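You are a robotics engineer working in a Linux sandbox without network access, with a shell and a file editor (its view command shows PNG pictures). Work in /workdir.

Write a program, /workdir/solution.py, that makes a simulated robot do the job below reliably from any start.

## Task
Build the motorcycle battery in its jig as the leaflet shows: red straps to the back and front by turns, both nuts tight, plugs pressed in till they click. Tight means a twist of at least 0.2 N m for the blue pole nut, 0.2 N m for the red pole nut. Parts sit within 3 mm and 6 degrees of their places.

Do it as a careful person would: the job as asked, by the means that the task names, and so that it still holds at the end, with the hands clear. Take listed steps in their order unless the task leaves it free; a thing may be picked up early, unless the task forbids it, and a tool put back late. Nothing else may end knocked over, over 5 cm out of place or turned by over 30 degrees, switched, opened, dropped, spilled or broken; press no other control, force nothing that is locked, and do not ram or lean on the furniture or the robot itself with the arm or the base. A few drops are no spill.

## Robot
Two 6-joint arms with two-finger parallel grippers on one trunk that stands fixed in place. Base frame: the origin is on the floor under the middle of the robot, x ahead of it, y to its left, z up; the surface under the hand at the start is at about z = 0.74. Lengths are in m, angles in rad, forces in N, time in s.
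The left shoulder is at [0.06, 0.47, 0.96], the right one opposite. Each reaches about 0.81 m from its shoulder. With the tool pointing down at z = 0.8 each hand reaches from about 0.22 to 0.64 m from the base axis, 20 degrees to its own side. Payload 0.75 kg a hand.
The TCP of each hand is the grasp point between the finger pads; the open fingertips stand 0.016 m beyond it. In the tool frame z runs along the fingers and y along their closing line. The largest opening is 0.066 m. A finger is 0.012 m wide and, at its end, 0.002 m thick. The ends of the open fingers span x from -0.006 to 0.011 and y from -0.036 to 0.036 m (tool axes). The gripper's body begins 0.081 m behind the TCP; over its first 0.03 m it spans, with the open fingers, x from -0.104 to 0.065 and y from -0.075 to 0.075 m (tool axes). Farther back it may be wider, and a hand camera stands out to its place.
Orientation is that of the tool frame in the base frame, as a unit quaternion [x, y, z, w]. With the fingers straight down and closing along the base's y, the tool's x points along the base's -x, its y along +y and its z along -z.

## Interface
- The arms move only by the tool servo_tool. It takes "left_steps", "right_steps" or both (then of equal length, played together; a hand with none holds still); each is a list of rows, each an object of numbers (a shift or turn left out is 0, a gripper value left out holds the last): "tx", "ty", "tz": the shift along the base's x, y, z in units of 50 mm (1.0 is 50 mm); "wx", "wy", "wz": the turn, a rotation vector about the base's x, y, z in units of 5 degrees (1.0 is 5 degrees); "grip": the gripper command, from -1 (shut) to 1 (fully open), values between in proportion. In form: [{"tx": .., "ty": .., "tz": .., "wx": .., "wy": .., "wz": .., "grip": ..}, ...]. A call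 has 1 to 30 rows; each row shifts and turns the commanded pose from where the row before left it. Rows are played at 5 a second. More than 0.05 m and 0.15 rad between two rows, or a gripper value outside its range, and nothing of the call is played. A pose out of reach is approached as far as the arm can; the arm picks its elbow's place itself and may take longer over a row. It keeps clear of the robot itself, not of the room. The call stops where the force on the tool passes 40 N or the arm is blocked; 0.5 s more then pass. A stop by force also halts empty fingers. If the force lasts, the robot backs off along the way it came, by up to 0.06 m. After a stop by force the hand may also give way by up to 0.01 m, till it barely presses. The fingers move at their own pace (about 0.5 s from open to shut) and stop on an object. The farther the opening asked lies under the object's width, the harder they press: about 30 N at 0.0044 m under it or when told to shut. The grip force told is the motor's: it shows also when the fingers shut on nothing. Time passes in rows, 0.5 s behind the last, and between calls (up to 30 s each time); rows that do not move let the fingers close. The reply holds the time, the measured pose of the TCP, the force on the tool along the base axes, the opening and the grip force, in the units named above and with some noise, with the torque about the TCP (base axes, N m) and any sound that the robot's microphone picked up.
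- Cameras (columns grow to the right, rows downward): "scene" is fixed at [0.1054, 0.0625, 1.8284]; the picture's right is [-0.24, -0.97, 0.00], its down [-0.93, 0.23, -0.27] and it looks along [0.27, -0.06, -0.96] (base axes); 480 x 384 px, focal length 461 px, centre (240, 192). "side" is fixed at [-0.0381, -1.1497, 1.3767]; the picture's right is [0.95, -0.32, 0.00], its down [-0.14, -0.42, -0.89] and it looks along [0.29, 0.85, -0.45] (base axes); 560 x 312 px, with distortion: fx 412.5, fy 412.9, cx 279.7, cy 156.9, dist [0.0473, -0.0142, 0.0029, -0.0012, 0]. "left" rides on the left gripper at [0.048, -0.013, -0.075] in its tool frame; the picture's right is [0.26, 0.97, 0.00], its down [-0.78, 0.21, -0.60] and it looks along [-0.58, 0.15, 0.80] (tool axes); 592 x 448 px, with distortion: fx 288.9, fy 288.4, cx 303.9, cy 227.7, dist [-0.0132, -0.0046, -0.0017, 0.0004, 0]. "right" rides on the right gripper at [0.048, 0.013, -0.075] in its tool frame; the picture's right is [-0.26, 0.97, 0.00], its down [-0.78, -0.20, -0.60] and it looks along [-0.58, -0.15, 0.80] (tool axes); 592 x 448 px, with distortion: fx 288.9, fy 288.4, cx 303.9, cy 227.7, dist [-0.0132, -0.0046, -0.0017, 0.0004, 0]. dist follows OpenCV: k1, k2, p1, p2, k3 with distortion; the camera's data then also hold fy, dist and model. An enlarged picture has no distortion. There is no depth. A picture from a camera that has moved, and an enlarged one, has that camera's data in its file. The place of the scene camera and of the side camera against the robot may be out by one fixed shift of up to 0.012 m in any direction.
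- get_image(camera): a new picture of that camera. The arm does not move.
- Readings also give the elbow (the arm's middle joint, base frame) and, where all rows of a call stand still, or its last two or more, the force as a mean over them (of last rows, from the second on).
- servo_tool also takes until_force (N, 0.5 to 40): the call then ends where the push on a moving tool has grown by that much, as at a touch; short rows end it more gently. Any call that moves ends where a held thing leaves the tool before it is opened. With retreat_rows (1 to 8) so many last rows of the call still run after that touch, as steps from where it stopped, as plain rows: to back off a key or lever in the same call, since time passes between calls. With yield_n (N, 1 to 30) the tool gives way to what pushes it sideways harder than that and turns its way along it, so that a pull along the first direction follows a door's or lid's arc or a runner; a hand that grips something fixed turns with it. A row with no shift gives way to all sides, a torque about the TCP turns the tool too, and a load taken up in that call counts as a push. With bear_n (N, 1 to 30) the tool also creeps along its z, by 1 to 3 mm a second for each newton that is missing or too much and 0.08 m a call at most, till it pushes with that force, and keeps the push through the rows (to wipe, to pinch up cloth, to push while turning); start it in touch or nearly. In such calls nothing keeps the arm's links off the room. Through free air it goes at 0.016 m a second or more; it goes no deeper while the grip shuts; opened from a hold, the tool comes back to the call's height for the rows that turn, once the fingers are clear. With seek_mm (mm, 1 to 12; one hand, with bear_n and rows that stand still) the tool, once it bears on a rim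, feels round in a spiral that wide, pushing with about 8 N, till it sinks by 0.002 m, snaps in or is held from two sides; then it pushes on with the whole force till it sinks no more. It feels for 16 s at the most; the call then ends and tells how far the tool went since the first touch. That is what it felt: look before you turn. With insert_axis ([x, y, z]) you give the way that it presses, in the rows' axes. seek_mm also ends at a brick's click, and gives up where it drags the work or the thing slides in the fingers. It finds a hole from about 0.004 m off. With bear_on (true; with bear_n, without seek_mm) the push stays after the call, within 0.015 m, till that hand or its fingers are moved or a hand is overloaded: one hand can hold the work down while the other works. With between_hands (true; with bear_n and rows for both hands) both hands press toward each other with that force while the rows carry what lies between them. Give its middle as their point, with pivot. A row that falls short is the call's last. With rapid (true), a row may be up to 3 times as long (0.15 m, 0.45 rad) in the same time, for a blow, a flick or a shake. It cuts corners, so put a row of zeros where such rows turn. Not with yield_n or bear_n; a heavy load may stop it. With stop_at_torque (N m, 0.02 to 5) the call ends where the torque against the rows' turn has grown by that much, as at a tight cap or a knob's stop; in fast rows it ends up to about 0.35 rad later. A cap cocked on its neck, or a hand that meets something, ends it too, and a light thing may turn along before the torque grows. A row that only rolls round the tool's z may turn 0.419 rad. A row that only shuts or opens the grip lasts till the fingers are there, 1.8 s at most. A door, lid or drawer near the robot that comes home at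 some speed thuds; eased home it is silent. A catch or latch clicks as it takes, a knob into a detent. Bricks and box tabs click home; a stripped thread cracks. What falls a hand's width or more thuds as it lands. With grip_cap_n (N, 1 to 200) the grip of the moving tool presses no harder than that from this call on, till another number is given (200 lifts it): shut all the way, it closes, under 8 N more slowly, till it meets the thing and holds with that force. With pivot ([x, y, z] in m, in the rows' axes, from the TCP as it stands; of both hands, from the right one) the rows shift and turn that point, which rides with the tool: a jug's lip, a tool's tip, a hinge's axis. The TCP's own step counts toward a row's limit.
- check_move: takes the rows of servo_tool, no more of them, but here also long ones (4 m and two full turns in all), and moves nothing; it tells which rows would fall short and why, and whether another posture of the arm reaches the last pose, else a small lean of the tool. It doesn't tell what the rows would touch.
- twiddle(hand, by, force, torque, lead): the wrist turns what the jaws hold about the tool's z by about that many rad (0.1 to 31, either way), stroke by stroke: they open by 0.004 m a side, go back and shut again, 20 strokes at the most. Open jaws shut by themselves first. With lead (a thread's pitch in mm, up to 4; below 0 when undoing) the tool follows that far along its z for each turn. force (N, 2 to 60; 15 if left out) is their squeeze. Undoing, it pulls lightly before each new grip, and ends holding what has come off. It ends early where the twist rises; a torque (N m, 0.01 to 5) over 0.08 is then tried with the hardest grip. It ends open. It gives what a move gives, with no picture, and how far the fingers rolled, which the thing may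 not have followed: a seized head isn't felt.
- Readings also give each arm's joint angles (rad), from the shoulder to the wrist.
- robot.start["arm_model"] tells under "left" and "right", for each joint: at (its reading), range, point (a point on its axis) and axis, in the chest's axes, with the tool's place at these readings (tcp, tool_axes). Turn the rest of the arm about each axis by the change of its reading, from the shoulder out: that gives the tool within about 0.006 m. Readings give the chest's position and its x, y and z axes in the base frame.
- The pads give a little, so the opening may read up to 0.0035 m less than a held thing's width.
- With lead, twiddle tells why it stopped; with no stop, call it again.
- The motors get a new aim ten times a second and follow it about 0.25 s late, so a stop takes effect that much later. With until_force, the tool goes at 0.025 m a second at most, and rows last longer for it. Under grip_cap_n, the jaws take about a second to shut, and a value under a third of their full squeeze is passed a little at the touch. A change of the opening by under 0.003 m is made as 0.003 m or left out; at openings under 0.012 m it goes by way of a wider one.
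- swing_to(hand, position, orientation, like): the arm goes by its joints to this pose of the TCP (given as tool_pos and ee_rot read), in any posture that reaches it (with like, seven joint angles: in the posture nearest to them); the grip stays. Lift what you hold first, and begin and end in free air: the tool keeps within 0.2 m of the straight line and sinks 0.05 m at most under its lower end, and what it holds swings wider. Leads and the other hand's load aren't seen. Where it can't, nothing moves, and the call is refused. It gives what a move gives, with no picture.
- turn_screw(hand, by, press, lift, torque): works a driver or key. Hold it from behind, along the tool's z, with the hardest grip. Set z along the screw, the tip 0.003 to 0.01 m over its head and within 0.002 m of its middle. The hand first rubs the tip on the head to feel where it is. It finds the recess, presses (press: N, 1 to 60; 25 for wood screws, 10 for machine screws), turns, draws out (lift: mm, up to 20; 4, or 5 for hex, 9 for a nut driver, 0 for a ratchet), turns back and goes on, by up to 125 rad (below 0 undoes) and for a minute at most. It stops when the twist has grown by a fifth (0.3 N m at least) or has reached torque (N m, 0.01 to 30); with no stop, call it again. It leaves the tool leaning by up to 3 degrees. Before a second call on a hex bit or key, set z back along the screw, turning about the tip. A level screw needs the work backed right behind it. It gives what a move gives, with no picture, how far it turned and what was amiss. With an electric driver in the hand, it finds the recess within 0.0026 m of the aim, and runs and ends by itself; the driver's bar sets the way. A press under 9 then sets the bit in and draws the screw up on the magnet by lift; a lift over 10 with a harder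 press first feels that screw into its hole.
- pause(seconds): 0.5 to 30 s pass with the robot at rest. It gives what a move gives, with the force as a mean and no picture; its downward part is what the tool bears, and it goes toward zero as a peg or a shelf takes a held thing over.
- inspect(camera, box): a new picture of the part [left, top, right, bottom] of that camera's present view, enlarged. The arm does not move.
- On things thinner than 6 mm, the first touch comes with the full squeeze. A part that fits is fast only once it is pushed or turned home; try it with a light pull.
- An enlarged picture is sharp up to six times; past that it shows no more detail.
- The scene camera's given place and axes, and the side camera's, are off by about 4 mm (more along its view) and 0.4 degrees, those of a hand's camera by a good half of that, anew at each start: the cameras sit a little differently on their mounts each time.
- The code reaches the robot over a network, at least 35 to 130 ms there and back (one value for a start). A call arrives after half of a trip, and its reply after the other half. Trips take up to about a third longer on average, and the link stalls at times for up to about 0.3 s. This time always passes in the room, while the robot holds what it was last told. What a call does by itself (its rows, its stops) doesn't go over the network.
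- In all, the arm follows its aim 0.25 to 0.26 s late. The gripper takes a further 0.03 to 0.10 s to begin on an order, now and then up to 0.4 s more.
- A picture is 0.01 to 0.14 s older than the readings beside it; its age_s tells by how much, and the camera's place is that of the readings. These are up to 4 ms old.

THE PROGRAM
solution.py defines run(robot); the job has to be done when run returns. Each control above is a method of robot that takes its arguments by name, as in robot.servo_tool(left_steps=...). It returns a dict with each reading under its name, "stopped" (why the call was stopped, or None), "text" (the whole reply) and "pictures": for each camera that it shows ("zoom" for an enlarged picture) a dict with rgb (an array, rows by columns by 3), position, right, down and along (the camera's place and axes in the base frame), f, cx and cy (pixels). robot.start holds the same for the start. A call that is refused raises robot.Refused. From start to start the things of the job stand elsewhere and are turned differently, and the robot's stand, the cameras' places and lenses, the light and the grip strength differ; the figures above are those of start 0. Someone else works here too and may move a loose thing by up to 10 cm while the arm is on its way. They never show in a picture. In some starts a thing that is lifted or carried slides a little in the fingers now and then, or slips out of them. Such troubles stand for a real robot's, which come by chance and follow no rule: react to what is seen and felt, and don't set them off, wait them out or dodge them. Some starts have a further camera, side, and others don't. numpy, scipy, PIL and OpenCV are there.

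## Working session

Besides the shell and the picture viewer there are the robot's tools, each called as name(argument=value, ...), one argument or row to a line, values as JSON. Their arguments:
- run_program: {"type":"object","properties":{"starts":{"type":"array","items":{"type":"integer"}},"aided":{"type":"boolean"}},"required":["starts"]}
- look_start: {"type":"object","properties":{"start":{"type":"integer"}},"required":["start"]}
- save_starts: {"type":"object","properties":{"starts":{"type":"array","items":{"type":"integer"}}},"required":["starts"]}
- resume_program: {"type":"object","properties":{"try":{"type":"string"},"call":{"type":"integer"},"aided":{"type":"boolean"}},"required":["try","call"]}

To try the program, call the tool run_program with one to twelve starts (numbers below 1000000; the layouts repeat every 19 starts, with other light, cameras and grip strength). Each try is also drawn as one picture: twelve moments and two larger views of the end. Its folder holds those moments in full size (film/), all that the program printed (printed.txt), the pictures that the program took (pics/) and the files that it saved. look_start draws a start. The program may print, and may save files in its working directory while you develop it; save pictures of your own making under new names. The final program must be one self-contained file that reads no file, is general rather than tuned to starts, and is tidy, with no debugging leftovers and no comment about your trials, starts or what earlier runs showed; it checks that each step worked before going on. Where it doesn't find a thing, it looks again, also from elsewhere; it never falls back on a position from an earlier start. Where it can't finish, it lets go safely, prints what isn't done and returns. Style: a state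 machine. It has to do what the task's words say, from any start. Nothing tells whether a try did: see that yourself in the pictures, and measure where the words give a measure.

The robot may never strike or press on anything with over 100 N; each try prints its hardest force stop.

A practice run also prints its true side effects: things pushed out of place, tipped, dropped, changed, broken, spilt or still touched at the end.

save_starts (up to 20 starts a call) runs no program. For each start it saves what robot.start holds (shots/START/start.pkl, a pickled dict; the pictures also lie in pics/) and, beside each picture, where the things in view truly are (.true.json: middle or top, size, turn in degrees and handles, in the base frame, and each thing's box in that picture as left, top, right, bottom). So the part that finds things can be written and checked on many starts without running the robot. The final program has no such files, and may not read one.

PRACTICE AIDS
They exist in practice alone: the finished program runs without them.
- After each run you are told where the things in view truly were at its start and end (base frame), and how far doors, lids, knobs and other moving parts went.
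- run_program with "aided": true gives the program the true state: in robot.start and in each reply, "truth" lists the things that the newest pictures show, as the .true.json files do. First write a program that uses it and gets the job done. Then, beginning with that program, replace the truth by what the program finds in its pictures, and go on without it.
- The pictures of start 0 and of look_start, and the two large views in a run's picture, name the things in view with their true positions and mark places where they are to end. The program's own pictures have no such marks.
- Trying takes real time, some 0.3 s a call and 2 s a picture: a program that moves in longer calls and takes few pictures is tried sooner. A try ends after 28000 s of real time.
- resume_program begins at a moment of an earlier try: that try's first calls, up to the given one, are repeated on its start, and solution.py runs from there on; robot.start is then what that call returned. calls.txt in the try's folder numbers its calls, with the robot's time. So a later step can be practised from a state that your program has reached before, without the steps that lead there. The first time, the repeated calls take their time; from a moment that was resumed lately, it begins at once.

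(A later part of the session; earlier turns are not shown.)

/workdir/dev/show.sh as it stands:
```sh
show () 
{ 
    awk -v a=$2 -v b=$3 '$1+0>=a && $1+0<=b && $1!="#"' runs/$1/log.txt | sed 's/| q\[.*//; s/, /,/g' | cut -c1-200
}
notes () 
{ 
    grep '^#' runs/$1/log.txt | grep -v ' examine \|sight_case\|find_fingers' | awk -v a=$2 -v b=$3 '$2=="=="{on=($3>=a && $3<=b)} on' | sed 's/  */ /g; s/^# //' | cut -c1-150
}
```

run_program(
  starts=[77,78,79,80,81,82,83,84],
  aided=true,
)

```text
start 77: the program ran to its end; ended at 1496 s after 807 calls; force stops 0; side effects: none; picture: runs/038_start77/film.png
truly, at the start (base frame, m): minus end group middle [0.39, 0.402, 0.816], turned -90.0 degrees; small plate group middle [0.39, 0.51, 0.8], turned -90.0 degrees; small plate group middle [0.39, 0.33, 0.8], turned -90.0 degrees; small plate group middle [0.39, 0.438, 0.8], turned -90.0 degrees; small plate group middle [0.39, 0.366, 0.8], turned -90.0 degrees; plus end group middle [0.39, 0.474, 0.816], turned 90.0 degrees; small battery cover middle [0.44, -0.093, 0.758], turned 110.0 degrees; post seal middle [0.463, -0.219, 0.744], turned -83.0 degrees; terminal bush middle [0.35, -0.344, 0.744], turned 19.0 degrees; post seal middle [0.238, -0.145, 0.744], turned -172.0 degrees; terminal bush middle [0.31, 0.114, 0.744], turned -156.0 degrees; blue pole nut middle [0.338, -0.091, 0.747], turned -84.0 degrees; red pole nut middle [0.24, -0.031, 0.747], turned -63.0 degrees; filler plug middle [0.294, -0.213, 0.759], turned -90.0 degrees; filler plug middle [0.33, -0.213, 0.759], turned -90.0 degrees; filler plug middle [0.366, -0.213, 0.759], turned -90.0 degrees
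truly, at the end (base frame, m): minus end group middle [0.41, 0.198, 0.823], turned -90.0 degrees; small plate group middle [0.41, 0.129, 0.806], turned 90.0 degrees; small plate group middle [0.41, 0.152, 0.806], turned -90.0 degrees; small plate group middle [0.411, 0.176, 0.806], turned 90.0 degrees; small plate group middle [0.411, 0.106, 0.806], turned -90.0 degrees; plus end group middle [0.411, 0.083, 0.823], turned 90.0 degrees; small battery cover middle [0.411, 0.141, 0.86], turned -90.0 degrees; post seal middle [0.392, 0.083, 0.87], turned 42.0 degrees; terminal bush middle [0.392, 0.083, 0.878], turned -45.0 degrees; post seal middle [0.392, 0.198, 0.87], turned 108.0 degrees; terminal bush middle [0.392, 0.198, 0.878], turned -29.0 degrees; blue pole nut middle [0.391, 0.198, 0.89], turned 178.0 degrees; red pole nut middle [0.392, 0.083, 0.89], turned -44.0 degrees; filler plug middle [0.432, 0.13, 0.879], turned -105.0 degrees; filler plug middle [0.432, 0.107, 0.879], turned 60.0 degrees; filler plug middle [0.432, 0.084, 0.879], turned 119.0 degrees
The battery is built.
{'FIND_FIXTURES': 1, 'CALIBRATE': 1, 'SURVEY': 1, 'CHOOSE': 21, 'PICK': 20, 'FIT': 19, 'CHECK': 19, 'TIGHTEN': 2, 'SET_DOWN': 1, 'FINISH': 1} 1211 s

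start 78: the program ran to its end; ended at 1460 s after 747 calls; force stops 0; side effects: none; picture: runs/038_start78/film.png
truly, at the start (base frame, m): minus end group middle [0.39, 0.352, 0.816], turned -90.0 degrees; small plate group middle [0.39, 0.46, 0.8], turned -90.0 degrees; small plate group middle [0.39, 0.28, 0.8], turned -90.0 degrees; small plate group middle [0.39, 0.388, 0.8], turned -90.0 degrees; small plate group middle [0.39, 0.316, 0.8], turned -90.0 degrees; plus end group middle [0.39, 0.424, 0.816], turned 90.0 degrees; small battery cover middle [0.497, -0.121, 0.758], turned 79.0 degrees; post seal middle [0.261, 0.068, 0.744], turned -98.0 degrees; terminal bush middle [0.282, 0.151, 0.744], turned 107.0 degrees; post seal middle [0.546, 0.062, 0.744], turned 155.0 degrees; terminal bush middle [0.282, -0.011, 0.744], turned 77.0 degrees; blue pole nut middle [0.372, -0.127, 0.747], turned -94.0 degrees; red pole nut middle [0.255, -0.061, 0.747], turned -69.0 degrees; filler plug middle [0.294, -0.263, 0.759], turned -90.0 degrees; filler plug middle [0.33, -0.263, 0.759], turned -90.0 degrees; filler plug middle [0.366, -0.263, 0.759], turned -90.0 degrees
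truly, at the end (base frame, m): minus end group middle [0.411, 0.148, 0.823], turned -90.0 degrees; small plate group middle [0.41, 0.078, 0.806], turned 90.0 degrees; small plate group middle [0.41, 0.102, 0.806], turned -90.0 degrees; small plate group middle [0.41, 0.125, 0.806], turned 91.0 degrees; small plate group middle [0.41, 0.055, 0.806], turned -90.0 degrees; plus end group middle [0.41, 0.033, 0.823], turned 89.0 degrees; small battery cover middle [0.411, 0.091, 0.86], turned -90.0 degrees; post seal middle [0.392, 0.148, 0.87], turned 21.0 degrees; terminal bush middle [0.392, 0.148, 0.878], turned 11.0 degrees; post seal middle [0.392, 0.033, 0.87], turned 156.0 degrees; terminal bush middle [0.391, 0.033, 0.878], turned 67.0 degrees; blue pole nut middle [0.392, 0.148, 0.89], turned -133.0 degrees; red pole nut middle [0.391, 0.034, 0.89], turned -2.0 degrees; filler plug middle [0.432, 0.079, 0.879], turned -134.0 degrees; filler plug middle [0.432, 0.056, 0.879], turned -107.0 degrees; filler plug middle [0.432, 0.033, 0.879], turned 30.0 degrees
The battery is built.
{'FIND_FIXTURES': 1, 'CALIBRATE': 1, 'SURVEY': 2, 'CHOOSE': 22, 'PICK': 21, 'FIT': 19, 'CHECK': 19, 'SET_DOWN': 1, 'TIGHTEN': 2, 'FINISH': 1} 1188 s

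start 79: the program ran to its end; ended at 2046 s after 1125 calls; force stops 0; side effects: none; picture: runs/038_start79/film.png
truly, at the start (base frame, m): minus end group middle [0.44, 0.302, 0.816], turned -90.0 degrees; small plate group middle [0.44, 0.41, 0.8], turned -90.0 degrees; small plate group middle [0.44, 0.23, 0.8], turned -90.0 degrees; small plate group middle [0.44, 0.338, 0.8], turned -90.0 degrees; small plate group middle [0.44, 0.266, 0.8], turned -90.0 degrees; plus end group middle [0.44, 0.374, 0.816], turned 90.0 degrees; small battery cover middle [0.331, -0.038, 0.758], turned 67.0 degrees; post seal middle [0.47, -0.105, 0.744], turned 80.0 degrees; terminal bush middle [0.369, -0.448, 0.744], turned -120.0 degrees; post seal middle [0.565, 0.091, 0.744], turned 84.0 degrees; terminal bush middle [0.517, -0.203, 0.744], turned -9.0 degrees; blue pole nut middle [0.427, -0.217, 0.747], turned -124.0 degrees; red pole nut middle [0.507, -0.244, 0.747], turned -98.0 degrees; filler plug middle [0.344, -0.313, 0.759], turned -90.0 degrees; filler plug middle [0.38, -0.313, 0.759], turned -90.0 degrees; filler plug middle [0.416, -0.313, 0.759], turned -90.0 degrees
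truly, at the end (base frame, m): minus end group middle [0.46, 0.097, 0.822], turned -90.0 degrees; small plate group middle [0.461, 0.029, 0.806], turned 90.0 degrees; small plate group middle [0.461, 0.051, 0.806], turned -90.0 degrees; small plate group middle [0.461, 0.075, 0.806], turned 90.0 degrees; small plate group middle [0.46, 0.006, 0.806], turned -90.0 degrees; plus end group middle [0.46, -0.017, 0.822], turned 89.0 degrees; small battery cover middle [0.46, 0.04, 0.86], turned -90.0 degrees; post seal middle [0.361, 0.147, 0.75], turned -88.0 degrees; terminal bush middle [0.441, -0.018, 0.87], turned 114.0 degrees; post seal middle [0.46, 0.11, 0.876], turned 71.0 degrees; terminal bush middle [0.441, 0.097, 0.87], turned -23.0 degrees; blue pole nut middle [0.441, 0.097, 0.89], turned -66.0 degrees; red pole nut middle [0.441, -0.017, 0.89], turned 157.0 degrees; filler plug middle [0.482, 0.028, 0.879], turned -108.0 degrees; filler plug middle [0.482, 0.005, 0.879], turned -120.0 degrees; filler plug middle [0.482, -0.018, 0.879], turned -14.0 degrees
The battery is built.
{'FIND_FIXTURES': 1, 'CALIBRATE': 1, 'SURVEY': 6, 'CHOOSE': 29, 'PICK': 28, 'LOST': 3, 'FIT': 25, 'CHECK': 23, 'TIGHTEN': 2, 'SET_DOWN': 1, 'FINISH': 1} 1691 s

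start 80: the program ran to its end; ended at 1516 s after 840 calls; force stops 0; side effects: none; picture: runs/038_start80/film.png
truly, at the start (base frame, m): minus end group middle [0.44, 0.452, 0.816], turned -90.0 degrees; small plate group middle [0.44, 0.56, 0.8], turned -90.0 degrees; small plate group middle [0.44, 0.38, 0.8], turned -90.0 degrees; small plate group middle [0.44, 0.488, 0.8], turned -90.0 degrees; small plate group middle [0.44, 0.416, 0.8], turned -90.0 degrees; plus end group middle [0.44, 0.524, 0.816], turned 90.0 degrees; small battery cover middle [0.533, -0.018, 0.758], turned -38.0 degrees; post seal middle [0.564, 0.119, 0.744], turned 154.0 degrees; terminal bush middle [0.421, 0.001, 0.744], turned -146.0 degrees; post seal middle [0.342, 0.134, 0.744], turned -109.0 degrees; terminal bush middle [0.569, 0.173, 0.744], turned -99.0 degrees; blue pole nut middle [0.306, -0.043, 0.747], turned -84.0 degrees; red pole nut middle [0.353, 0.004, 0.747], turned -122.0 degrees; filler plug middle [0.344, -0.163, 0.759], turned -90.0 degrees; filler plug middle [0.38, -0.163, 0.759], turned -90.0 degrees; filler plug middle [0.416, -0.163, 0.759], turned -90.0 degrees
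truly, at the end (base frame, m): minus end group middle [0.46, 0.247, 0.823], turned -91.0 degrees; small plate group middle [0.461, 0.179, 0.806], turned 89.0 degrees; small plate group middle [0.459, 0.202, 0.806], turned -91.0 degrees; small plate group middle [0.46, 0.224, 0.806], turned 89.0 degrees; small plate group middle [0.459, 0.156, 0.806], turned -91.0 degrees; plus end group middle [0.46, 0.132, 0.823], turned 88.0 degrees; small battery cover middle [0.46, 0.19, 0.86], turned -91.0 degrees; post seal middle [0.44, 0.133, 0.87], turned -84.0 degrees; terminal bush middle [0.44, 0.248, 0.878], turned -71.0 degrees; post seal middle [0.441, 0.248, 0.87], turned 154.0 degrees; terminal bush middle [0.44, 0.133, 0.878], turned -150.0 degrees; blue pole nut middle [0.441, 0.248, 0.89], turned -172.0 degrees; red pole nut middle [0.441, 0.133, 0.89], turned 56.0 degrees; filler plug middle [0.48, 0.132, 0.879], turned -136.0 degrees; filler plug middle [0.48, 0.155, 0.879], turned -132.0 degrees; filler plug middle [0.481, 0.178, 0.879], turned -153.0 degrees
The battery is built.
{'FIND_FIXTURES': 1, 'CALIBRATE': 1, 'SURVEY': 4, 'CHOOSE': 24, 'PICK': 23, 'LOST': 3, 'FIT': 20, 'CHECK': 19, 'TIGHTEN': 2, 'SET_DOWN': 1, 'FINISH': 1} 1223 s

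start 81: the program ran to its end; ended at 1410 s after 748 calls; force stops 0; side effects: none; picture: runs/038_start81/film.png
truly, at the start (base frame, m): minus end group middle [0.39, 0.302, 0.816], turned -90.0 degrees; small plate group middle [0.39, 0.41, 0.8], turned -90.0 degrees; small plate group middle [0.39, 0.23, 0.8], turned -90.0 degrees; small plate group middle [0.39, 0.338, 0.8], turned -90.0 degrees; small plate group middle [0.39, 0.266, 0.8], turned -90.0 degrees; plus end group middle [0.39, 0.374, 0.816], turned 90.0 degrees; small battery cover middle [0.545, -0.305, 0.758], turned 92.0 degrees; post seal middle [0.491, -0.025, 0.744], turned 79.0 degrees; terminal bush middle [0.25, 0.012, 0.744], turned -24.0 degrees; post seal middle [0.308, -0.051, 0.744], turned 8.0 degrees; terminal bush middle [0.31, 0.137, 0.744], turned 137.0 degrees; blue pole nut middle [0.282, -0.216, 0.747], turned -140.0 degrees; red pole nut middle [0.227, -0.105, 0.747], turned -92.0 degrees; filler plug middle [0.294, -0.313, 0.759], turned -90.0 degrees; filler plug middle [0.33, -0.313, 0.759], turned -90.0 degrees; filler plug middle [0.366, -0.313, 0.759], turned -90.0 degrees
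truly, at the end (base frame, m): minus end group middle [0.41, 0.099, 0.823], turned -90.0 degrees; small plate group middle [0.409, 0.029, 0.806], turned 90.0 degrees; small plate group middle [0.411, 0.052, 0.806], turned -90.0 degrees; small plate group middle [0.411, 0.075, 0.806], turned 90.0 degrees; small plate group middle [0.411, 0.006, 0.806], turned -90.0 degrees; plus end group middle [0.411, -0.017, 0.823], turned 89.0 degrees; small battery cover middle [0.411, 0.04, 0.86], turned -90.0 degrees; post seal middle [0.391, -0.017, 0.87], turned 4.0 degrees; terminal bush middle [0.391, -0.016, 0.878], turned -177.0 degrees; post seal middle [0.392, 0.098, 0.87], turned -116.0 degrees; terminal bush middle [0.392, 0.099, 0.878], turned 146.0 degrees; blue pole nut middle [0.391, 0.099, 0.89], turned 130.0 degrees; red pole nut middle [0.392, -0.016, 0.89], turned 126.0 degrees; filler plug middle [0.432, 0.028, 0.879], turned -149.0 degrees; filler plug middle [0.432, 0.005, 0.879], turned -150.0 degrees; filler plug middle [0.432, -0.018, 0.879], turned 30.0 degrees
The battery is built.
{'FIND_FIXTURES': 1, 'CALIBRATE': 1, 'SURVEY': 2, 'CHOOSE': 22, 'PICK': 21, 'FIT': 20, 'CHECK': 19, 'TIGHTEN': 2, 'LOST': 1, 'SET_DOWN': 1, 'FINISH': 1} 1137 s

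start 82: the program ran to its end; ended at 1507 s after 775 calls; force stops 0; side effects: none; picture: runs/038_start82/film.png
truly, at the start (base frame, m): minus end group middle [0.39, 0.352, 0.816], turned -90.0 degrees; small plate group middle [0.39, 0.46, 0.8], turned -90.0 degrees; small plate group middle [0.39, 0.28, 0.8], turned -90.0 degrees; small plate group middle [0.39, 0.388, 0.8], turned -90.0 degrees; small plate group middle [0.39, 0.316, 0.8], turned -90.0 degrees; plus end group middle [0.39, 0.424, 0.816], turned 90.0 degrees; small battery cover middle [0.477, -0.177, 0.758], turned 100.0 degrees; post seal middle [0.223, -0.28, 0.744], turned 173.0 degrees; terminal bush middle [0.228, -0.122, 0.744], turned 140.0 degrees; post seal middle [0.397, -0.06, 0.744], turned 34.0 degrees; terminal bush middle [0.443, -0.287, 0.744], turned -51.0 degrees; blue pole nut middle [0.274, -0.066, 0.747], turned -120.0 degrees; red pole nut middle [0.271, -0.141, 0.747], turned -71.0 degrees; filler plug middle [0.294, -0.263, 0.759], turned -90.0 degrees; filler plug middle [0.33, -0.263, 0.759], turned -90.0 degrees; filler plug middle [0.366, -0.263, 0.759], turned -90.0 degrees
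truly, at the end (base frame, m): minus end group middle [0.411, 0.148, 0.823], turned -91.0 degrees; small plate group middle [0.41, 0.08, 0.806], turned 90.0 degrees; small plate group middle [0.411, 0.101, 0.806], turned -90.0 degrees; small plate group middle [0.41, 0.125, 0.806], turned 90.0 degrees; small plate group middle [0.41, 0.057, 0.806], turned -90.0 degrees; plus end group middle [0.41, 0.033, 0.823], turned 89.0 degrees; small battery cover middle [0.411, 0.091, 0.86], turned -90.0 degrees; post seal middle [0.391, 0.033, 0.87], turned 60.0 degrees; terminal bush middle [0.392, 0.149, 0.878], turned 88.0 degrees; terminal bush middle [0.391, 0.033, 0.878], turned 73.0 degrees; blue pole nut middle [0.392, 0.148, 0.89], turned -7.0 degrees; red pole nut middle [0.391, 0.033, 0.89], turned 146.0 degrees; filler plug middle [0.432, 0.08, 0.879], turned 120.0 degrees; filler plug middle [0.432, 0.057, 0.879], turned 30.0 degrees; filler plug middle [0.432, 0.034, 0.879], turned -15.0 degrees; filler plug middle [0.432, 0.148, 0.88], turned 75.0 degrees
The battery is built.
{'FIND_FIXTURES': 1, 'CALIBRATE': 1, 'SURVEY': 1, 'CHOOSE': 22, 'PICK': 21, 'FIT': 20, 'CHECK': 20, 'TIGHTEN': 2, 'FINISH': 1} 1198 s

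start 83: the program ran to its end; ended at 1590 s after 809 calls; force stops 0; side effects: none; picture: runs/038_start83/film.png
truly, at the start (base frame, m): minus end group middle [0.39, 0.402, 0.816], turned -90.0 degrees; small plate group middle [0.39, 0.51, 0.8], turned -90.0 degrees; small plate group middle [0.39, 0.33, 0.8], turned -90.0 degrees; small plate group middle [0.39, 0.438, 0.8], turned -90.0 degrees; small plate group middle [0.39, 0.366, 0.8], turned -90.0 degrees; plus end group middle [0.39, 0.474, 0.816], turned 90.0 degrees; small battery cover middle [0.574, -0.096, 0.758], turned -165.0 degrees; post seal middle [0.365, -0.006, 0.744], turned -58.0 degrees; terminal bush middle [0.45, -0.241, 0.744], turned 79.0 degrees; post seal middle [0.235, 0.134, 0.744], turned -78.0 degrees; terminal bush middle [0.248, 0.047, 0.744], turned 102.0 degrees; blue pole nut middle [0.298, -0.039, 0.747], turned -114.0 degrees; red pole nut middle [0.457, -0.169, 0.747], turned -93.0 degrees; filler plug middle [0.294, -0.213, 0.759], turned -90.0 degrees; filler plug middle [0.33, -0.213, 0.759], turned -90.0 degrees; filler plug middle [0.366, -0.213, 0.759], turned -90.0 degrees
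truly, at the end (base frame, m): minus end group middle [0.41, 0.197, 0.823], turned -91.0 degrees; small plate group middle [0.41, 0.129, 0.806], turned 90.0 degrees; small plate group middle [0.41, 0.152, 0.806], turned -90.0 degrees; small plate group middle [0.41, 0.175, 0.806], turned 90.0 degrees; small plate group middle [0.41, 0.106, 0.806], turned -90.0 degrees; plus end group middle [0.411, 0.083, 0.823], turned 89.0 degrees; small battery cover middle [0.411, 0.141, 0.86], turned -90.0 degrees; post seal middle [0.392, 0.083, 0.87], turned -41.0 degrees; terminal bush middle [0.392, 0.083, 0.878], turned 45.0 degrees; post seal middle [0.392, 0.198, 0.87], turned 65.0 degrees; terminal bush middle [0.392, 0.198, 0.878], turned 71.0 degrees; blue pole nut middle [0.391, 0.198, 0.89], turned 104.0 degrees; red pole nut middle [0.392, 0.083, 0.89], turned -70.0 degrees; filler plug middle [0.432, 0.129, 0.879], turned -135.0 degrees; filler plug middle [0.432, 0.106, 0.879], turned -133.0 degrees; filler plug middle [0.432, 0.083, 0.879], turned -135.0 degrees
The battery is built.
{'FIND_FIXTURES': 1, 'CALIBRATE': 1, 'SURVEY': 2, 'CHOOSE': 24, 'PICK': 23, 'FIT': 19, 'CHECK': 19, 'TIGHTEN': 2, 'SET_DOWN': 3, 'FINISH': 1} 1283 s

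start 84: the program ran to its end; ended at 1851 s after 989 calls; force stops 0; side effects: none; picture: runs/038_start84/film.png
truly, at the start (base frame, m): minus end group middle [0.54, 0.402, 0.816], turned -90.0 degrees; small plate group middle [0.54, 0.51, 0.8], turned -90.0 degrees; small plate group middle [0.54, 0.33, 0.8], turned -90.0 degrees; small plate group middle [0.54, 0.438, 0.8], turned -90.0 degrees; small plate group middle [0.54, 0.366, 0.8], turned -90.0 degrees; plus end group middle [0.54, 0.474, 0.816], turned 90.0 degrees; small battery cover middle [0.674, -0.129, 0.758], turned 59.0 degrees; post seal middle [0.46, 0.131, 0.744], turned 81.0 degrees; terminal bush middle [0.585, -0.299, 0.744], turned -150.0 degrees; post seal middle [0.461, -0.02, 0.744], turned -92.0 degrees; blue pole nut middle [0.465, -0.076, 0.747], turned -82.0 degrees; red pole nut middle [0.394, -0.116, 0.747], turned -107.0 degrees; filler plug middle [0.444, -0.213, 0.759], turned -90.0 degrees; filler plug middle [0.48, -0.213, 0.759], turned -90.0 degrees; filler plug middle [0.516, -0.213, 0.759], turned -90.0 degrees; filler plug middle [0.444, -0.247, 0.759], turned -90.0 degrees
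truly, at the end (base frame, m): minus end group middle [0.561, 0.196, 0.823], turned -91.0 degrees; small plate group middle [0.561, 0.128, 0.806], turned 90.0 degrees; small plate group middle [0.56, 0.152, 0.806], turned -90.0 degrees; small plate group middle [0.56, 0.174, 0.806], turned 90.0 degrees; small plate group middle [0.561, 0.104, 0.806], turned -90.0 degrees; plus end group middle [0.561, 0.081, 0.823], turned 90.0 degrees; small battery cover middle [0.561, 0.139, 0.86], turned -90.0 degrees; post seal middle [0.542, 0.196, 0.87], turned -26.0 degrees; terminal bush middle [0.542, 0.081, 0.878], turned 151.0 degrees; post seal middle [0.542, 0.081, 0.87], turned -116.0 degrees; terminal bush middle [0.542, 0.197, 0.878], turned -11.0 degrees; blue pole nut middle [0.542, 0.197, 0.89], turned -1.0 degrees; red pole nut middle [0.542, 0.081, 0.89], turned -92.0 degrees; filler plug middle [0.582, 0.127, 0.879], turned -149.0 degrees; filler plug middle [0.582, 0.104, 0.879], turned -155.0 degrees; filler plug middle [0.581, 0.081, 0.879], turned -121.0 degrees
The battery is built.
{'FIND_FIXTURES': 1, 'CALIBRATE': 1, 'SURVEY': 1, 'CHOOSE': 29, 'PICK': 28, 'FIT': 19, 'CHECK': 19, 'SET_DOWN': 9, 'TIGHTEN': 2, 'FINISH': 1} 1443 s
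```

```bash
cd /workdir; python3 dev/sum.py 038; source dev/show.sh; grep -n "^# ==" runs/038_start79/log.txt | grep -i "seal\|bush" | cut -c1-100
```

```text
038_start77
038_start78
  280 seal on the minus post: > gone >295:0
038_start79
  0 minus end group in cell 1: > slip (-26,269,76 t0) >142:0 slip (-195,353,9 t90) >165:89
  422 bush on the minus post: > notseat >501:12 nothome >532:0 nothome >563:0 nothome >593:0
  617 bush on the plus post: > slip (-90,-240,4 t0) >638:0
  1041 plug in cell 1: > gone >1079:90r >1096:90
038_start80
  0 minus end group in cell 1: > slip (-99,263,70 t0) >116:0
  164 plate group in cell 5: > slip (-95,49,54 t0) >183:0
  285 cover: > slip (69,-207,18 t0) >306:0
038_start81
  634 plug in cell 3: > slip (26,-52,139 t0) >655:0
038_start82
  256 seal on the minus post: > nothome >287:0 MISS >301:0
038_start83
  682 plug in cell 2: > >700:0 gone >713:179r >734:90
038_start84
458:# == 359 CHOOSE seal on the minus post 523s cpu 99 220MB
460:# == 359 PICK seal on the minus post 525s cpu 101 220MB
474:# == 370 FIT seal on the minus post 534s cpu 101 220MB
495:# == 388 CHECK seal on the minus post 568s cpu 101 220MB
497:# == 389 CHOOSE seal on the plus post 569s cpu 102 220MB
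499:# == 389 PICK seal on the plus post 570s cpu 103 220MB
515:# == 402 FIT seal on the plus post 583s cpu 103 220MB
538:# == 421 CHECK seal on the plus post 612s cpu 103 220MB
540:# == 422 CHOOSE bush on the minus post 613s cpu 103 220MB
542:# == 422 PICK bush on the minus post 614s cpu 105 220MB
558:# == 434 FIT bush on the minus post 624s cpu 105 220MB
579:# == 452 CHECK bush on the minus post 657s cpu 106 220MB
583:# == 454 SURVEY bush on the minus post 659s cpu 106 220MB
621:# == 501 CHOOSE bush on the minus post 787s cpu 172 227MB
623:# == 501 PICK bush on the minus post 789s cpu 174 227MB
638:# == 513 FIT bush on the minus post 800s cpu 174 227MB
658:# == 530 CHECK bush on the minus post 827s cpu 174 227MB
662:# == 532 CHOOSE bush on the minus post 829s cpu 175 227MB
664:# == 532 PICK bush on the minus post 831s cpu 176 227MB
678:# == 543 FIT bush on the minus post 841s cpu 176 227MB
699:# == 561 CHECK bush on the minus post 869s cpu 177 227MB
703:# == 563 CHOOSE bush on the minus post 871s cpu 177 227MB
705:# == 563 PICK bush on the minus post 872s cpu 178 227MB
717:# == 572 FIT bush on the minus post 882s cpu 179 227MB
739:# == 591 CHECK bush on the minus post 911s cpu 179 227MB
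743:# == 593 CHOOSE bush on the minus post 913s cpu 179 227MB
745:# == 593 PICK bush on the minus post 914s cpu 181 227MB
758:# == 603 FIT bush on the minus post 925s cpu 181 227MB
774:# == 616 CHECK bush on the minus post 943s cpu 181 227MB
776:# == 617 CHOOSE bush on the plus post 944s cpu 181 227MB
778:# == 617 PICK bush on the plus post 945s cpu 182 227MB
796:# == 632 FIT bush on the plus post 957s cpu 182 227MB
799:# == 633 LOST bush on the plus post 960s cpu 182 227MB
804:# == 636 SURVEY bush on the plus post 961s cpu 182 227MB
819:# == 638 CHOOSE bush on the plus post 968s cpu 186 227MB
821:# == 638 PICK bush on the plus post 969s cpu 187 227MB
835:# == 649 FIT bush on the plus post 979s cpu 188 227MB
851:# == 662 CHECK bush on the plus post 995s cpu 188 227MB
```

View /workdir/runs/038_start79/film.png

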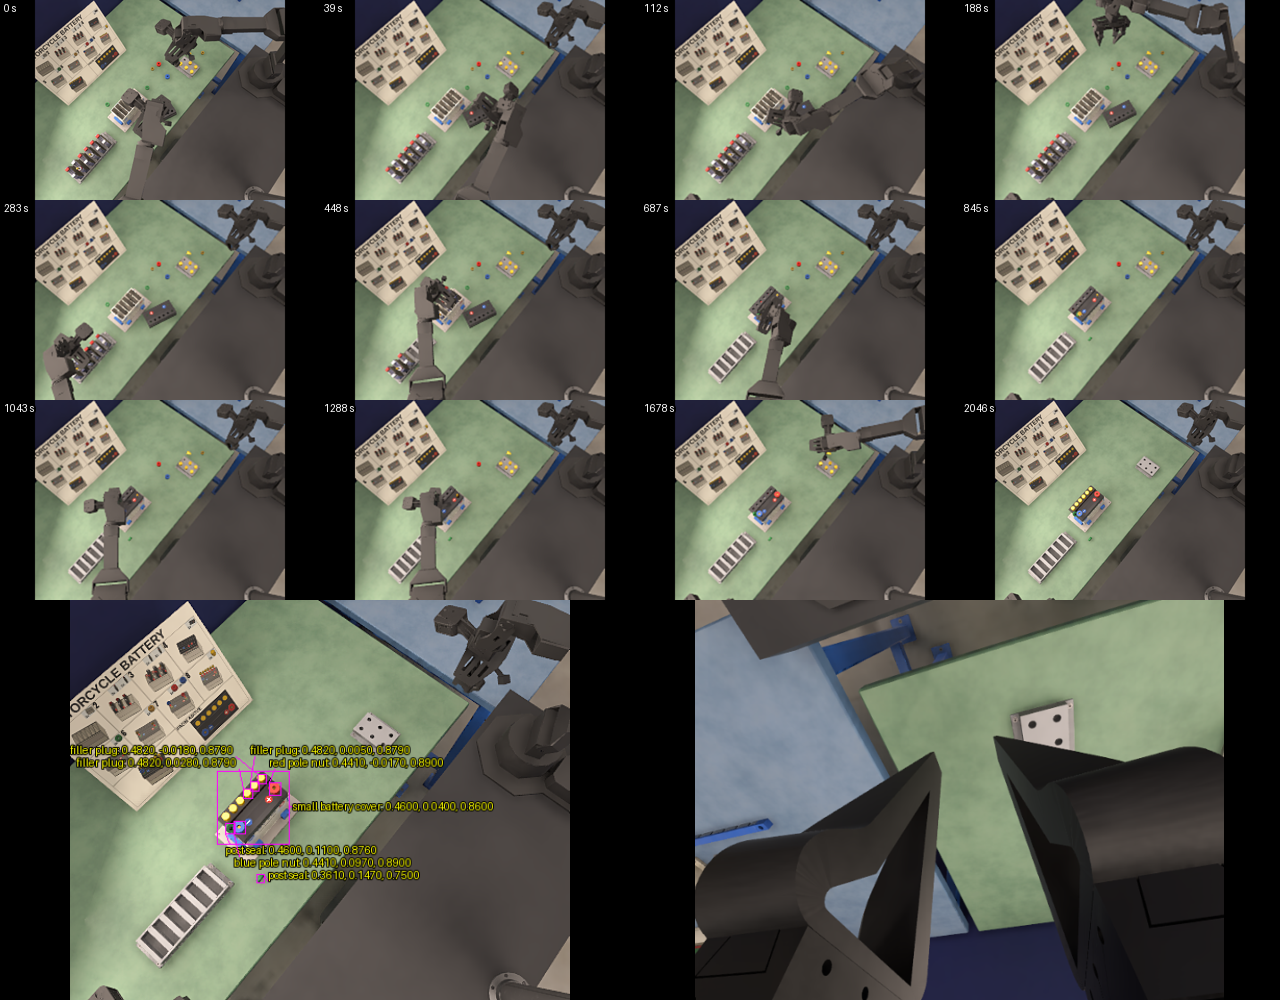

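```bash
cd /workdir; source dev/show.sh; notes 038_start79 359 662
```

```text
== 359 CHOOSE seal on the minus post 523s cpu 99 220MB
move left lean -35 cost 3.0 True tilt 0 [0.5695 0.083 0.7394] [0.4459 0.0891 0.8648]
== 359 PICK seal on the minus post 525s cpu 101 220MB
116 pick seal 0.93 61 [ 0.2 -0.5 -0.7 -0.1 0.1 0. ] true [0.565, 0.091, 0.744] tilt 0 off [ 5. -8. -1.]
117 pick seal 0.94 62 [ 0.1 -0.5 -1. -0.4 0.4 0. ] true [0.565, 0.091, 0.744] tilt 0 off [ 5. -8. -2.]
reach_down True [ 0.6 -0.1 0.9]
== 370 FIT seal on the minus post 534s cpu 101 220MB
118 inspect_hold seal 0.50 12 [ 1.4 0.5 -0.4 0. -0.4 0. ] true [0.44, 0.097, 0.923] tilt 1 off [ 6. -8. -1.]
119 register cover 0.82 89 [-0.2 0.7 0.4 -0. 0.2 -0. ] true [0.459, 0.04, 0.86] tilt 0 off [ 6. -8. -1.]
120 post_shift 0.00 -99 [0. 0. 0. 0. 0. 0.] 
tap [ 1.1 1.7 22.4] aim [0. 0.] entry 26.5
push_home -1.8 False
== 388 CHECK seal on the minus post 568s cpu 101 220MB
121 check seal 0.16 -13 [-0.7 -0.2 0.1 -0. -0.1 0. ] true [0.445, 0.099, 0.891] tilt 66 off [ 0. -9. -22.]
== 389 CHOOSE seal on the plus post 569s cpu 102 220MB
move right lean 20 cost 1.2 True tilt 0 [ 0.4758 -0.1125 0.7393] [ 0.4462 -0.0259 0.8649]
== 389 PICK seal on the plus post 570s cpu 103 220MB
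122 pick seal 0.95 64 [ 0.7 0.2 0.1 0. -0. -0. ] true [0.47, -0.105, 0.744] tilt 0 off [ 6. -7. -1.]
123 pick seal 0.95 64 [ 0.7 0.2 0.1 0.1 -0.1 -0. ] true [0.47, -0.105, 0.744] tilt 0 off [ 6. -7. -1.]
reach_down True [-0.4 1.7 -0.5]
== 402 FIT seal on the plus post 583s cpu 103 220MB
124 inspect_hold seal 0.56 17 [ 0.2 0.2 0.2 -0.1 0.1 -0. ] true [0.441, -0.02, 0.928] tilt 0 off [ 6. -7. -1.]
125 register cover 0.74 49 [-0.8 1.9 0.9 -0.1 0.2 -0.1] true [0.459, 0.041, 0.86] tilt 0 off [ 5. -7. -0.]
126 post_shift 0.87 30 [ 0.3 -0.1 0. 0. 0. 0. ] 
tap [ 1.4 -0.7 25.2] aim [0. 0.] entry 26.5
127 inspect_hold seal 0.56 17 [ 0.5 0.2 0.1 0.6 -1.2 -0. ] true [0.44, -0.019, 0.897] tilt 1 off [ 7. -6. -1.]
tap [-2.2 1.7 22.9] aim [-0.5 0. ] entry 26.5
push_home -1.3 False
== 421 CHECK seal on the plus post 612s cpu 103 220MB
128 check seal 0.13 -12 [-0.7 -0.3 -3. 0.2 -0.2 0. ] true [0.445, 0.099, 0.891] tilt 66 off [ -0. -123. -24.]
== 422 CHOOSE bush on the minus post 613s cpu 103 220MB
move right lean 40 cost 3.3 True tilt 0 [ 0.5219 -0.2107 0.7395] [0.4459 0.0891 0.8728]
== 422 PICK bush on the minus post 614s cpu 105 220MB
129 pick red nut 0.92 73 [ 1.8 0. 0.6 -0. -0.1 -0. ] true [0.507, -0.244, 0.747] tilt 0 off [ 8. -8. 1.]
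130 pick red nut 0.92 74 [ 1.8 0.1 0.7 -0. -0.1 -0. ] true [0.507, -0.244, 0.747] tilt 0 off [ 8. -8. 1.]
131 pick bush 0.95 65 [ 2.4 -0.7 0.6 -0.1 -0.1 -0. ] true [0.517, -0.203, 0.744] tilt 0 off [ 7. -8. 1.]
132 pick bush 0.95 65 [ 2.4 -0.6 0.6 -0.2 -0.2 -0. ] true [0.517, -0.203, 0.744] tilt 0 off [ 7. -8. 1.]
reach_down True [ 0.4 -0.7 -1.1]
== 434 FIT bush on the minus post 624s cpu 105 220MB
133 inspect_hold bush 0.89 44 [-0.1 -0.2 0.8 0.5 -0.2 0. ] true [0.444, 0.094, 0.928] tilt 1 off [ 5. -7. -1.]
134 register cover 0.78 56 [-0.6 1.3 0.3 -0.1 0.1 0.1] true [0.46, 0.04, 0.86] tilt 0 off [ 5. -7. -1.]
135 post_shift 0.62 17 [-0. 0. 0. -0. 0. -0.] 
tap [ 0.2 -0.2 10.3] aim [0. 0.] entry 18.5
push_home 8.5 False
== 452 CHECK bush on the minus post 657s cpu 106 220MB
136 register cover 0.73 51 [ 0.3 1.8 -0. 0. 0.2 -0.2] true [0.46, 0.041, 0.86] tilt 0 off [ 5. -8. -1.]
137 check bush 0.42 12 [-0.6 -0.7 10.5 0.8 -0.6 -0. ] true [0.441, 0.098, 0.889] tilt 14 off [ 5. -8. -1.]
SETBACK the part is not at its seat
== 454 SURVEY bush on the minus post 659s cpu 106 220MB
missing {}
== 501 CHOOSE bush on the minus post 787s cpu 172 227MB
move left lean 5 cost 0.6 True tilt 12 [0.446 0.0903 0.8862] [0.4459 0.0891 0.8728]
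== 501 PICK bush on the minus post 789s cpu 174 227MB
157 pick bush 0.89 59 [ 1.3 0.4 -0.7 0.1 0.1 0. ] true [0.441, 0.098, 0.889] tilt 14 off [ 5. -8. 1.]
158 pick bush 0.91 60 [ 1.3 0.3 -1.2 0.5 -0.1 0.1] true [0.441, 0.098, 0.889] tilt 14 off [ 5. -8. 0.]
reach_down True [-0. 0.2 -1.8]
== 513 FIT bush on the minus post 800s cpu 174 227MB
159 inspect_hold bush 0.86 35 [ 0.5 0.5 -0.7 -0.3 0.4 0. ] true [0.44, 0.099, 0.923] tilt 1 off [ 5. -8. -0.]
160 register cover 0.89 64 [ 0.1 1.2 0.3 0.1 0.1 -0.2] true [0.46, 0.041, 0.86] tilt 0 off [ 5. -8. -1.]
161 post_shift 0.78 25 [ 0.4 -0.3 -0. -0. 0. -0. ] 
tap [ 0.6 -1.1 11.5] aim [0. 0.] entry 18.5
push_home 7.0 False
== 530 CHECK bush on the minus post 827s cpu 174 227MB
162 register cover 0.87 59 [ 0.5 1. 0.2 -0. 0.1 -0.1] true [0.46, 0.041, 0.86] tilt 0 off [ 6. -8. -1.]
163 check bush 0.47 17 [ 0.2 -0.4 9.9 0. -0.6 0. ] true [0.442, 0.098, 0.889] tilt 14 off [ 5. -8. -2.]
SETBACK the part is not home
== 532 CHOOSE bush on the minus post 829s cpu 175 227MB
move left lean 5 cost 0.5 True tilt 0 [0.4459 0.0891 0.8827] [0.4459 0.0891 0.8728]
== 532 PICK bush on the minus post 831s cpu 176 227MB
164 pick bush 0.33 2 [ 0.4 0.1 0.1 0. -0. 0. ] true [0.442, 0.098, 0.889] tilt 14 off [ 4. -9. -2.]
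165 pick bush 0.87 57 [ 1.7 1.7 1.6 7.9 -10.4 0. ] true [0.442, 0.098, 0.889] tilt 14 off [ 5. -8. -0.]
reach_down True [-0.3 1.1 -1.2]
== 543 FIT bush on the minus post 841s cpu 176 227MB
166 inspect_hold bush 0.86 35 [ 0.3 0.4 0. 0.7 -0.6 0. ] true [0.441, 0.097, 0.929] tilt 1 off [ 5. -8. -1.]
167 register cover 0.91 65 [ 0.5 1.3 0.3 0. 0.1 -0.2] true [0.46, 0.041, 0.86] tilt 0 off [ 6. -8. -1.]
168 post_shift 0.83 27 [ 0.3 -0.2 -0. -0. 0. -0. ] 
tap [-0.2 0.3 11.1] aim [0. 0.] entry 18.5
push_home 8.6 False
== 561 CHECK bush on the minus post 869s cpu 177 227MB
169 register cover 0.87 59 [ 1. 1.2 0.3 0. 0.1 -0.2] true [0.461, 0.041, 0.86] tilt 0 off [ 5. -8. -1.]
170 check bush 0.47 16 [-0.5 -1. 10.7 0.1 -0.8 -0. ] true [0.442, 0.098, 0.888] tilt 13 off [ 5. -9. 0.]
SETBACK the part is not home
== 563 CHOOSE bush on the minus post 871s cpu 177 227MB
move left lean 5 cost 0.5 True tilt 0 [0.4459 0.0891 0.8836] [0.4459 0.0891 0.8728]
== 563 PICK bush on the minus post 872s cpu 178 227MB
171 pick bush 0.38 8 [ 0.6 0.8 0.1 0. -0. 0. ] true [0.442, 0.098, 0.888] tilt 13 off [ 5. -8. 0.]
172 pick bush 0.87 57 [ 2.1 1.5 0.3 5. -10.8 0. ] true [0.442, 0.098, 0.888] tilt 13 off [ 5. -8. 0.]
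reach_down True [-0.8 -0.3 -0.4]
== 572 FIT bush on the minus post 882s cpu 179 227MB
173 inspect_hold bush 0.85 34 [ 0.4 0.4 -0.9 0.6 -0.6 -0. ] true [0.441, 0.098, 0.927] tilt 1 off [ 5. -8. -0.]
174 register cover 0.91 67 [ 0.5 1.2 0.3 0.1 0.1 -0.3] true [0.461, 0.041, 0.86] tilt 0 off [ 5. -8. -1.]
175 post_shift 0.78 24 [ 0.3 0. 0. -0. 0. 0. ] 
tap [-0.4 0. 10.1] aim [0. 0.] entry 18.5
push_home 9.3 False
== 591 CHECK bush on the minus post 911s cpu 179 227MB
176 register cover 0.86 57 [ 0.7 1.2 0.1 0.1 0.1 -0.3] true [0.461, 0.041, 0.86] tilt 0 off [ 5. -8. -1.]
177 check bush 0.46 15 [-1.1 -0.4 10.8 0.3 -0.8 -0. ] true [0.441, 0.098, 0.888] tilt 12 off [ 5. -8. 0.]
SETBACK the part is not home
== 593 CHOOSE bush on the minus post 913s cpu 179 227MB
move left lean 5 cost 0.5 True tilt 0 [0.4459 0.0891 0.8837] [0.4459 0.0891 0.8728]
== 593 PICK bush on the minus post 914s cpu 181 227MB
178 pick bush 0.42 12 [ 0.1 1.3 0.1 -0. -0. 0. ] true [0.441, 0.098, 0.888] tilt 12 off [ 5. -8. 0.]
179 pick bush 0.89 59 [ 1.6 1.7 0.2 2.3 -10.6 0. ] true [0.441, 0.098, 0.888] tilt 12 off [ 6. -8. 0.]
reach_down True [-0.3 0.4 -0.7]
== 603 FIT bush on the minus post 925s cpu 181 227MB
180 inspect_hold bush 0.87 36 [ 0.1 0.2 -0.5 -1.1 1.1 0. ] true [0.442, 0.098, 0.928] tilt 1 off [ 5. -8. -0.]
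181 register cover 0.90 65 [ 0.5 1.2 0. 0.1 0.1 -0.3] true [0.46, 0.041, 0.86] tilt 0 off [ 6. -8. -1.]
182 post_shift 0.75 23 [-0.2 -0.3 0. -0. 0. -0. ] 
tap [-0.1 -0.1 7.7] aim [0. 0.] entry 18.5
push_home -4.0 False
== 616 CHECK bush on the minus post 943s cpu 181 227MB
183 check bush 0.64 23 [-0.8 -1.2 -5.3 0.1 -0.2 -0. ] true [0.441, 0.098, 0.87] tilt 0 off [ 5. -9. 2.]
== 617 CHOOSE bush on the plus post 944s cpu 181 227MB
move right lean 14 cost 0.9 True tilt 0 [ 0.3758 -0.4563 0.7398] [ 0.4462 -0.0259 0.8729]
== 617 PICK bush on the plus post 945s cpu 182 227MB
184 pick bush 0.84 55 [ 1.9 1.6 1. 0.2 -0. 0. ] true [0.369, -0.448, 0.744] tilt 0 off [ 9. -7. 1.]
185 pick bush 0.92 62 [ 1.8 1.4 1.7 1.3 -0.3 0. ] true [0.369, -0.448, 0.744] tilt 0 off [ 9. -7. 2.]
reach_down True [ 0.9 -0.3 0.4]
== 632 FIT bush on the plus post 957s cpu 182 227MB
raised Lost()
== 633 LOST bush on the plus post 960s cpu 182 227MB
SETBACK the part slipped from the fingers
lost f186 [-0.09 -0.24 0.004] tilt 0
== 636 SURVEY bush on the plus post 961s cpu 182 227MB
missing {}
== 638 CHOOSE bush on the plus post 968s cpu 186 227MB
move right lean 14 cost 0.9 True tilt 0 [ 0.3806 -0.2164 0.7402] [ 0.4462 -0.0259 0.8729]
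== 638 PICK bush on the plus post 969s cpu 187 227MB
200 pick bush 0.93 63 [ 0.1 -0. -0.1 0.1 0.1 -0. ] true [0.375, -0.208, 0.744] tilt 0 off [ 6. -9. 1.]
201 pick bush 0.94 64 [ 0. -0. -0.1 0.2 0.6 -0. ] true [0.375, -0.208, 0.744] tilt 0 off [ 6. -8. 1.]
reach_down True [-0.7 0.1 -0.2]
== 649 FIT bush on the plus post 979s cpu 188 227MB
202 inspect_hold bush 0.89 40 [-0.4 -0.4 0.7 -1.2 1.8 -0. ] true [0.442, -0.02, 0.927] tilt 2 off [ 6. -7. 1.]
203 register cover 0.79 48 [ 0.9 1.6 0.9 -0.1 0.2 -0.4] true [0.46, 0.041, 0.86] tilt 0 off [ 6. -8. -0.]
204 post_shift 0.91 33 [-0.4 0.1 -0. -0. 0. 0. ] 
tap [-0.5 1. 11.8] aim [0. 0.] entry 18.5
push_home -0.7 False
== 662 CHECK bush on the plus post 995s cpu 188 227MB
205 check bush 0.27 -3 [-0.2 0.1 0.1 -0.5 0.2 0. ] true [0.441, -0.017, 0.87] tilt 0 off [ 5. -7. 9.]
```

```bash
cd /workdir; source dev/show.sh; show 038_start79 370 422
```

```text
370 661 l  4x[0.8,-0.4,38.7,-0.3,-0.6,-0.0] | [573.0,104.3,788.2] F[3.5,-1.7,-1.4] T0.04 o17.8 |  
371 668 l  30x[-90.7,0.5,124.6,38.9,-63.9,-136.1] | [486.7,102.1,915.7] F[4.4,-4.0,-0.3] T0.01 o17.8 |  
372 673 l  22x[-56.2,2.5,9.4,47.4,-20.0,-94.8] | [430.1,103.6,930.5] F[2.0,-4.1,-0.2] T0.03 o17.8 |  
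376 675 l  6x[0.4,3.5,-34.3,1.3,1.3,0.5] | [429.3,106.0,910.2] F[-0.6,-1.0,0.6] T0.0 o17.8 |  
377 677 l  2x[1.8,-1.6,-0.2,-0.2,-0.3,-0.7] | [431.9,105.0,907.5] F[0.8,-0.1,0.3] T-0.01 o17.8 |  
378 678 l  2x[-2.1,-1.7,12.2,-0.7,-0.7,-0.1] | [429.4,106.1,907.4] F[0.5,-0.6,-0.6] T-0.05 o17.8 |  
379 679 l  2x[0.9,-1.3,1.9,-0.3,-0.3,-0.1] | [429.5,105.3,907.8] F[1.1,-1.3,0.0] T-0.03 o17.8 |  
380 680 l  2x[2.7,1.6,1.6,-0.1,-0.2,0.3] | [430.4,105.3,908.2] F[0.4,-1.1,-0.7] T0.01 o17.8 |  
381 683 l until_f=5 11x[-1.7,3.1,-31.3,1.6,1.2,0.9] | [431.6,108.2,902.9] F[-0.7,1.3,1.6] T-0.04 o17.4 | stopped in row 9: force 
382 684 l until_f=6 7x[-3.0,-2.7,-17.2,0.3,0.6,-0.2] | [431.6,106.7,900.6] F[0.7,-1.5,1.1] T0.02 o17.0 | stopped in row 5: force 
383 687 l until_f=6 19x[0.2,2.4,-35.0,0.4,0.6,0.2] | [433.5,105.6,895.9] F[-0.9,-0.3,0.7] T-0.03 o17.0 | stopped in row 9: force 
384 689 l until_f=7 16x[-3.9,1.2,-30.3,1.0,0.9,0.1] | [433.4,105.4,893.9] F[0.0,-0.7,1.5] T0.02 o18.9 | stopped in row 9: force 
385 692 l until_f=8 14x[-1.5,3.9,-28.2,0.6,1.3,0.5] | [433.4,106.5,892.0] F[-0.7,1.8,0.5] T-0.07 o18.9 | stopped in row 8: force 
386 696 l until_f=9 13x[-2.9,1.6,-26.3,0.9,1.3,0.4] | [433.4,105.0,876.7] F[-0.2,0.1,4.4] T0.06 o15.9 |  
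387 696 l  g-0.18 | [433.0,104.6,876.2] F[2.0,-1.0,4.2] T0.05 o26.6 |  
388 698 l  5x[2.6,-4.8,53.4,-1.8,-1.1,-0.2] | [432.6,104.7,908.0] F[1.2,0.0,-2.0] T-0.01 o27.0 |  
390 700 l  1x[-0.7,0.4,19.8,-0.0,0.1,-0.0] | [432.7,104.5,928.6] F[0.6,-0.3,-1.1] T-0.02 o27.0 |  
391 706 l  30x[-174.2,316.9,89.7,-46.3,10.6,147.2] | [262.5,416.7,1038.5] F[3.0,-0.5,0.8] T-0.03 o27.0 |  
392 708 l  4x[-19.1,5.5,-1.6,-2.2,1.3,9.4] | [243.0,422.6,1036.4] F[2.1,-0.3,1.0] T0.0 o27.0 |  
393 709 r  g0.00 | [240.0,-416.2,1028.8] F[0.2,-0.6,-0.8] T0.0 o32.9 |  
394 712 r  14x[229.6,311.3,-90.7,8.1,-18.9,45.4] | [466.2,-108.9,932.2] F[-2.3,-1.7,-0.2] T-0.01 o32.9 |  
395 714 r  8x[3.0,-1.6,-140.4,-0.2,0.3,-0.2] | [470.7,-107.8,796.0] F[0.1,0.3,0.9] T0.0 o32.9 |  
397 716 r  4x[3.0,3.0,-16.9,0.5,-0.1,-0.2] | [470.2,-106.3,775.5] F[-1.6,-1.1,0.6] T-0.01 o32.9 |  
398 717 r  2x[-2.5,-4.2,-12.1,-0.6,0.4,-0.2] | [470.8,-108.4,767.0] F[0.7,0.2,1.6] T0.02 o32.9 |  
399 718 r until_f=6 4x[1.2,5.9,-8.5,0.6,-0.6,0.4] | [470.5,-106.0,755.6] F[0.9,0.4,0.2] T0.02 o32.9 | stopped in row 4: force 
400 720 r grip_ca=5 g-1.00 | [470.3,-106.8,755.7] F[-0.3,-0.3,-0.5] T0.02 o17.8 |  
401 722 r grip_ca=9 g-1.00 | [470.8,-106.4,755.8] F[-0.1,0.2,-0.2] T-0.01 o17.4 |  
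402 723 r  4x[-0.9,-1.5,32.5,-0.0,-0.1,-0.2] | [468.6,-108.1,777.9] F[2.8,1.8,-2.2] T-0.03 o17.0 |  
403 727 r  15x[-28.0,82.4,150.2,-0.3,-0.3,-15.3] | [443.3,-23.1,939.6] F[-2.2,-3.3,-0.2] T-0.02 o17.0 |  
407 729 r  7x[-3.9,3.7,-26.8,-0.2,0.2,0.3] | [441.1,-20.6,914.9] F[1.0,0.8,0.8] T-0.03 o17.0 |  
408 731 r until_f=5 12x[3.1,-2.4,-18.1,-0.1,0.1,-0.4] | [443.4,-22.5,908.6] F[-0.2,-1.5,0.8] T0.0 o17.0 | stopped in row 9: force 
409 733 r until_f=6 8x[-3.4,2.0,-19.7,-0.5,0.5,0.3] | [443.3,-21.3,908.3] F[0.7,0.4,2.7] T0.0 o17.4 | stopped in row 6: force 
410 734 r  2x[0.3,1.1,14.2,0.8,-0.5,0.1] | [442.8,-21.8,908.4] F[0.9,0.3,-1.3] T0.0 o17.0 |  
412 736 r  3x[-3.7,1.9,-8.2,-1.6,1.7,0.6] | [441.0,-19.9,918.0] F[-2.2,-2.6,-1.0] T-0.01 o17.0 |  
413 736 r  2x[1.4,-3.8,-7.1,-0.4,0.4,-0.2] | [440.5,-21.7,911.6] F[-2.8,-2.8,-0.6] T0.02 o17.0 |  
414 737 r  2x[0.7,5.7,17.0,1.6,-1.4,0.4] | [442.8,-18.9,914.5] F[-0.5,-1.0,-0.6] T-0.02 o17.0 |  
415 738 r  2x[-2.8,-2.9,-3.8,-0.8,0.7,-0.1] | [441.3,-20.6,914.3] F[1.0,0.4,-0.6] T0.0 o17.0 |  
416 741 r until_f=5 11x[0.5,-0.1,-30.2,-0.7,0.5,-0.3] | [439.9,-19.5,908.0] F[-0.5,-1.9,0.8] T0.01 o17.0 | stopped in row 8: force 
417 742 r until_f=6 7x[2.3,-3.5,-19.2,-0.7,0.8,-0.2] | [439.2,-18.7,905.8] F[-0.5,-0.8,0.6] T0.01 o17.0 | stopped in row 4: force 
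418 744 r until_f=6 19x[2.4,-3.2,-37.0,-0.7,0.1,-0.5] | [440.7,-18.8,904.9] F[0.1,-0.2,1.5] T-0.03 o17.0 | stopped in row 3: force 
419 749 r until_f=7 18x[0.7,-3.0,-36.1,-0.9,0.6,0.0] | [443.2,-19.3,881.7] F[-1.1,-0.3,3.0] T-0.02 o15.2 | stopped in row 18: force 
420 750 r  g-0.18 | [443.3,-19.2,881.9] F[-1.0,-0.7,0.1] T0.0 o27.0 | heard: thud 
421 751 r  5x[-0.0,0.2,44.4,0.7,-0.6,0.2] | [441.9,-20.7,910.3] F[0.2,1.0,-2.0] T0.02 o27.0 |  
```

```bash
cd /workdir; cat dev/fs.py; python3 dev/fs.py 4 0.65 038_start79:118-121,124-128,137,183,205
```

```text
import sys,cv2,numpy as np
# fs.py cols scale run:idx,idx run:idx..
n=int(sys.argv[1]); k=float(sys.argv[2]); T=[]
for a in sys.argv[3:]:
    run,idx=a.split(':')
    for i in idx.split(','):
        rng=range(int(i.split('-')[0]),int(i.split('-')[-1])+1)
        for j in rng:
            im=cv2.imread('/workdir/runs/%s/f%03d.jpg'%(run,j))
            if im is not None: T.append(cv2.resize(im,(int(592*k),int(448*k)),interpolation=cv2.INTER_AREA))
while len(T)%n: T.append(T[0]*0)
cv2.imwrite('/workdir/pics/s.png',np.vstack([np.hstack(T[i:i+n]) for i in range(0,len(T),n)]))
```

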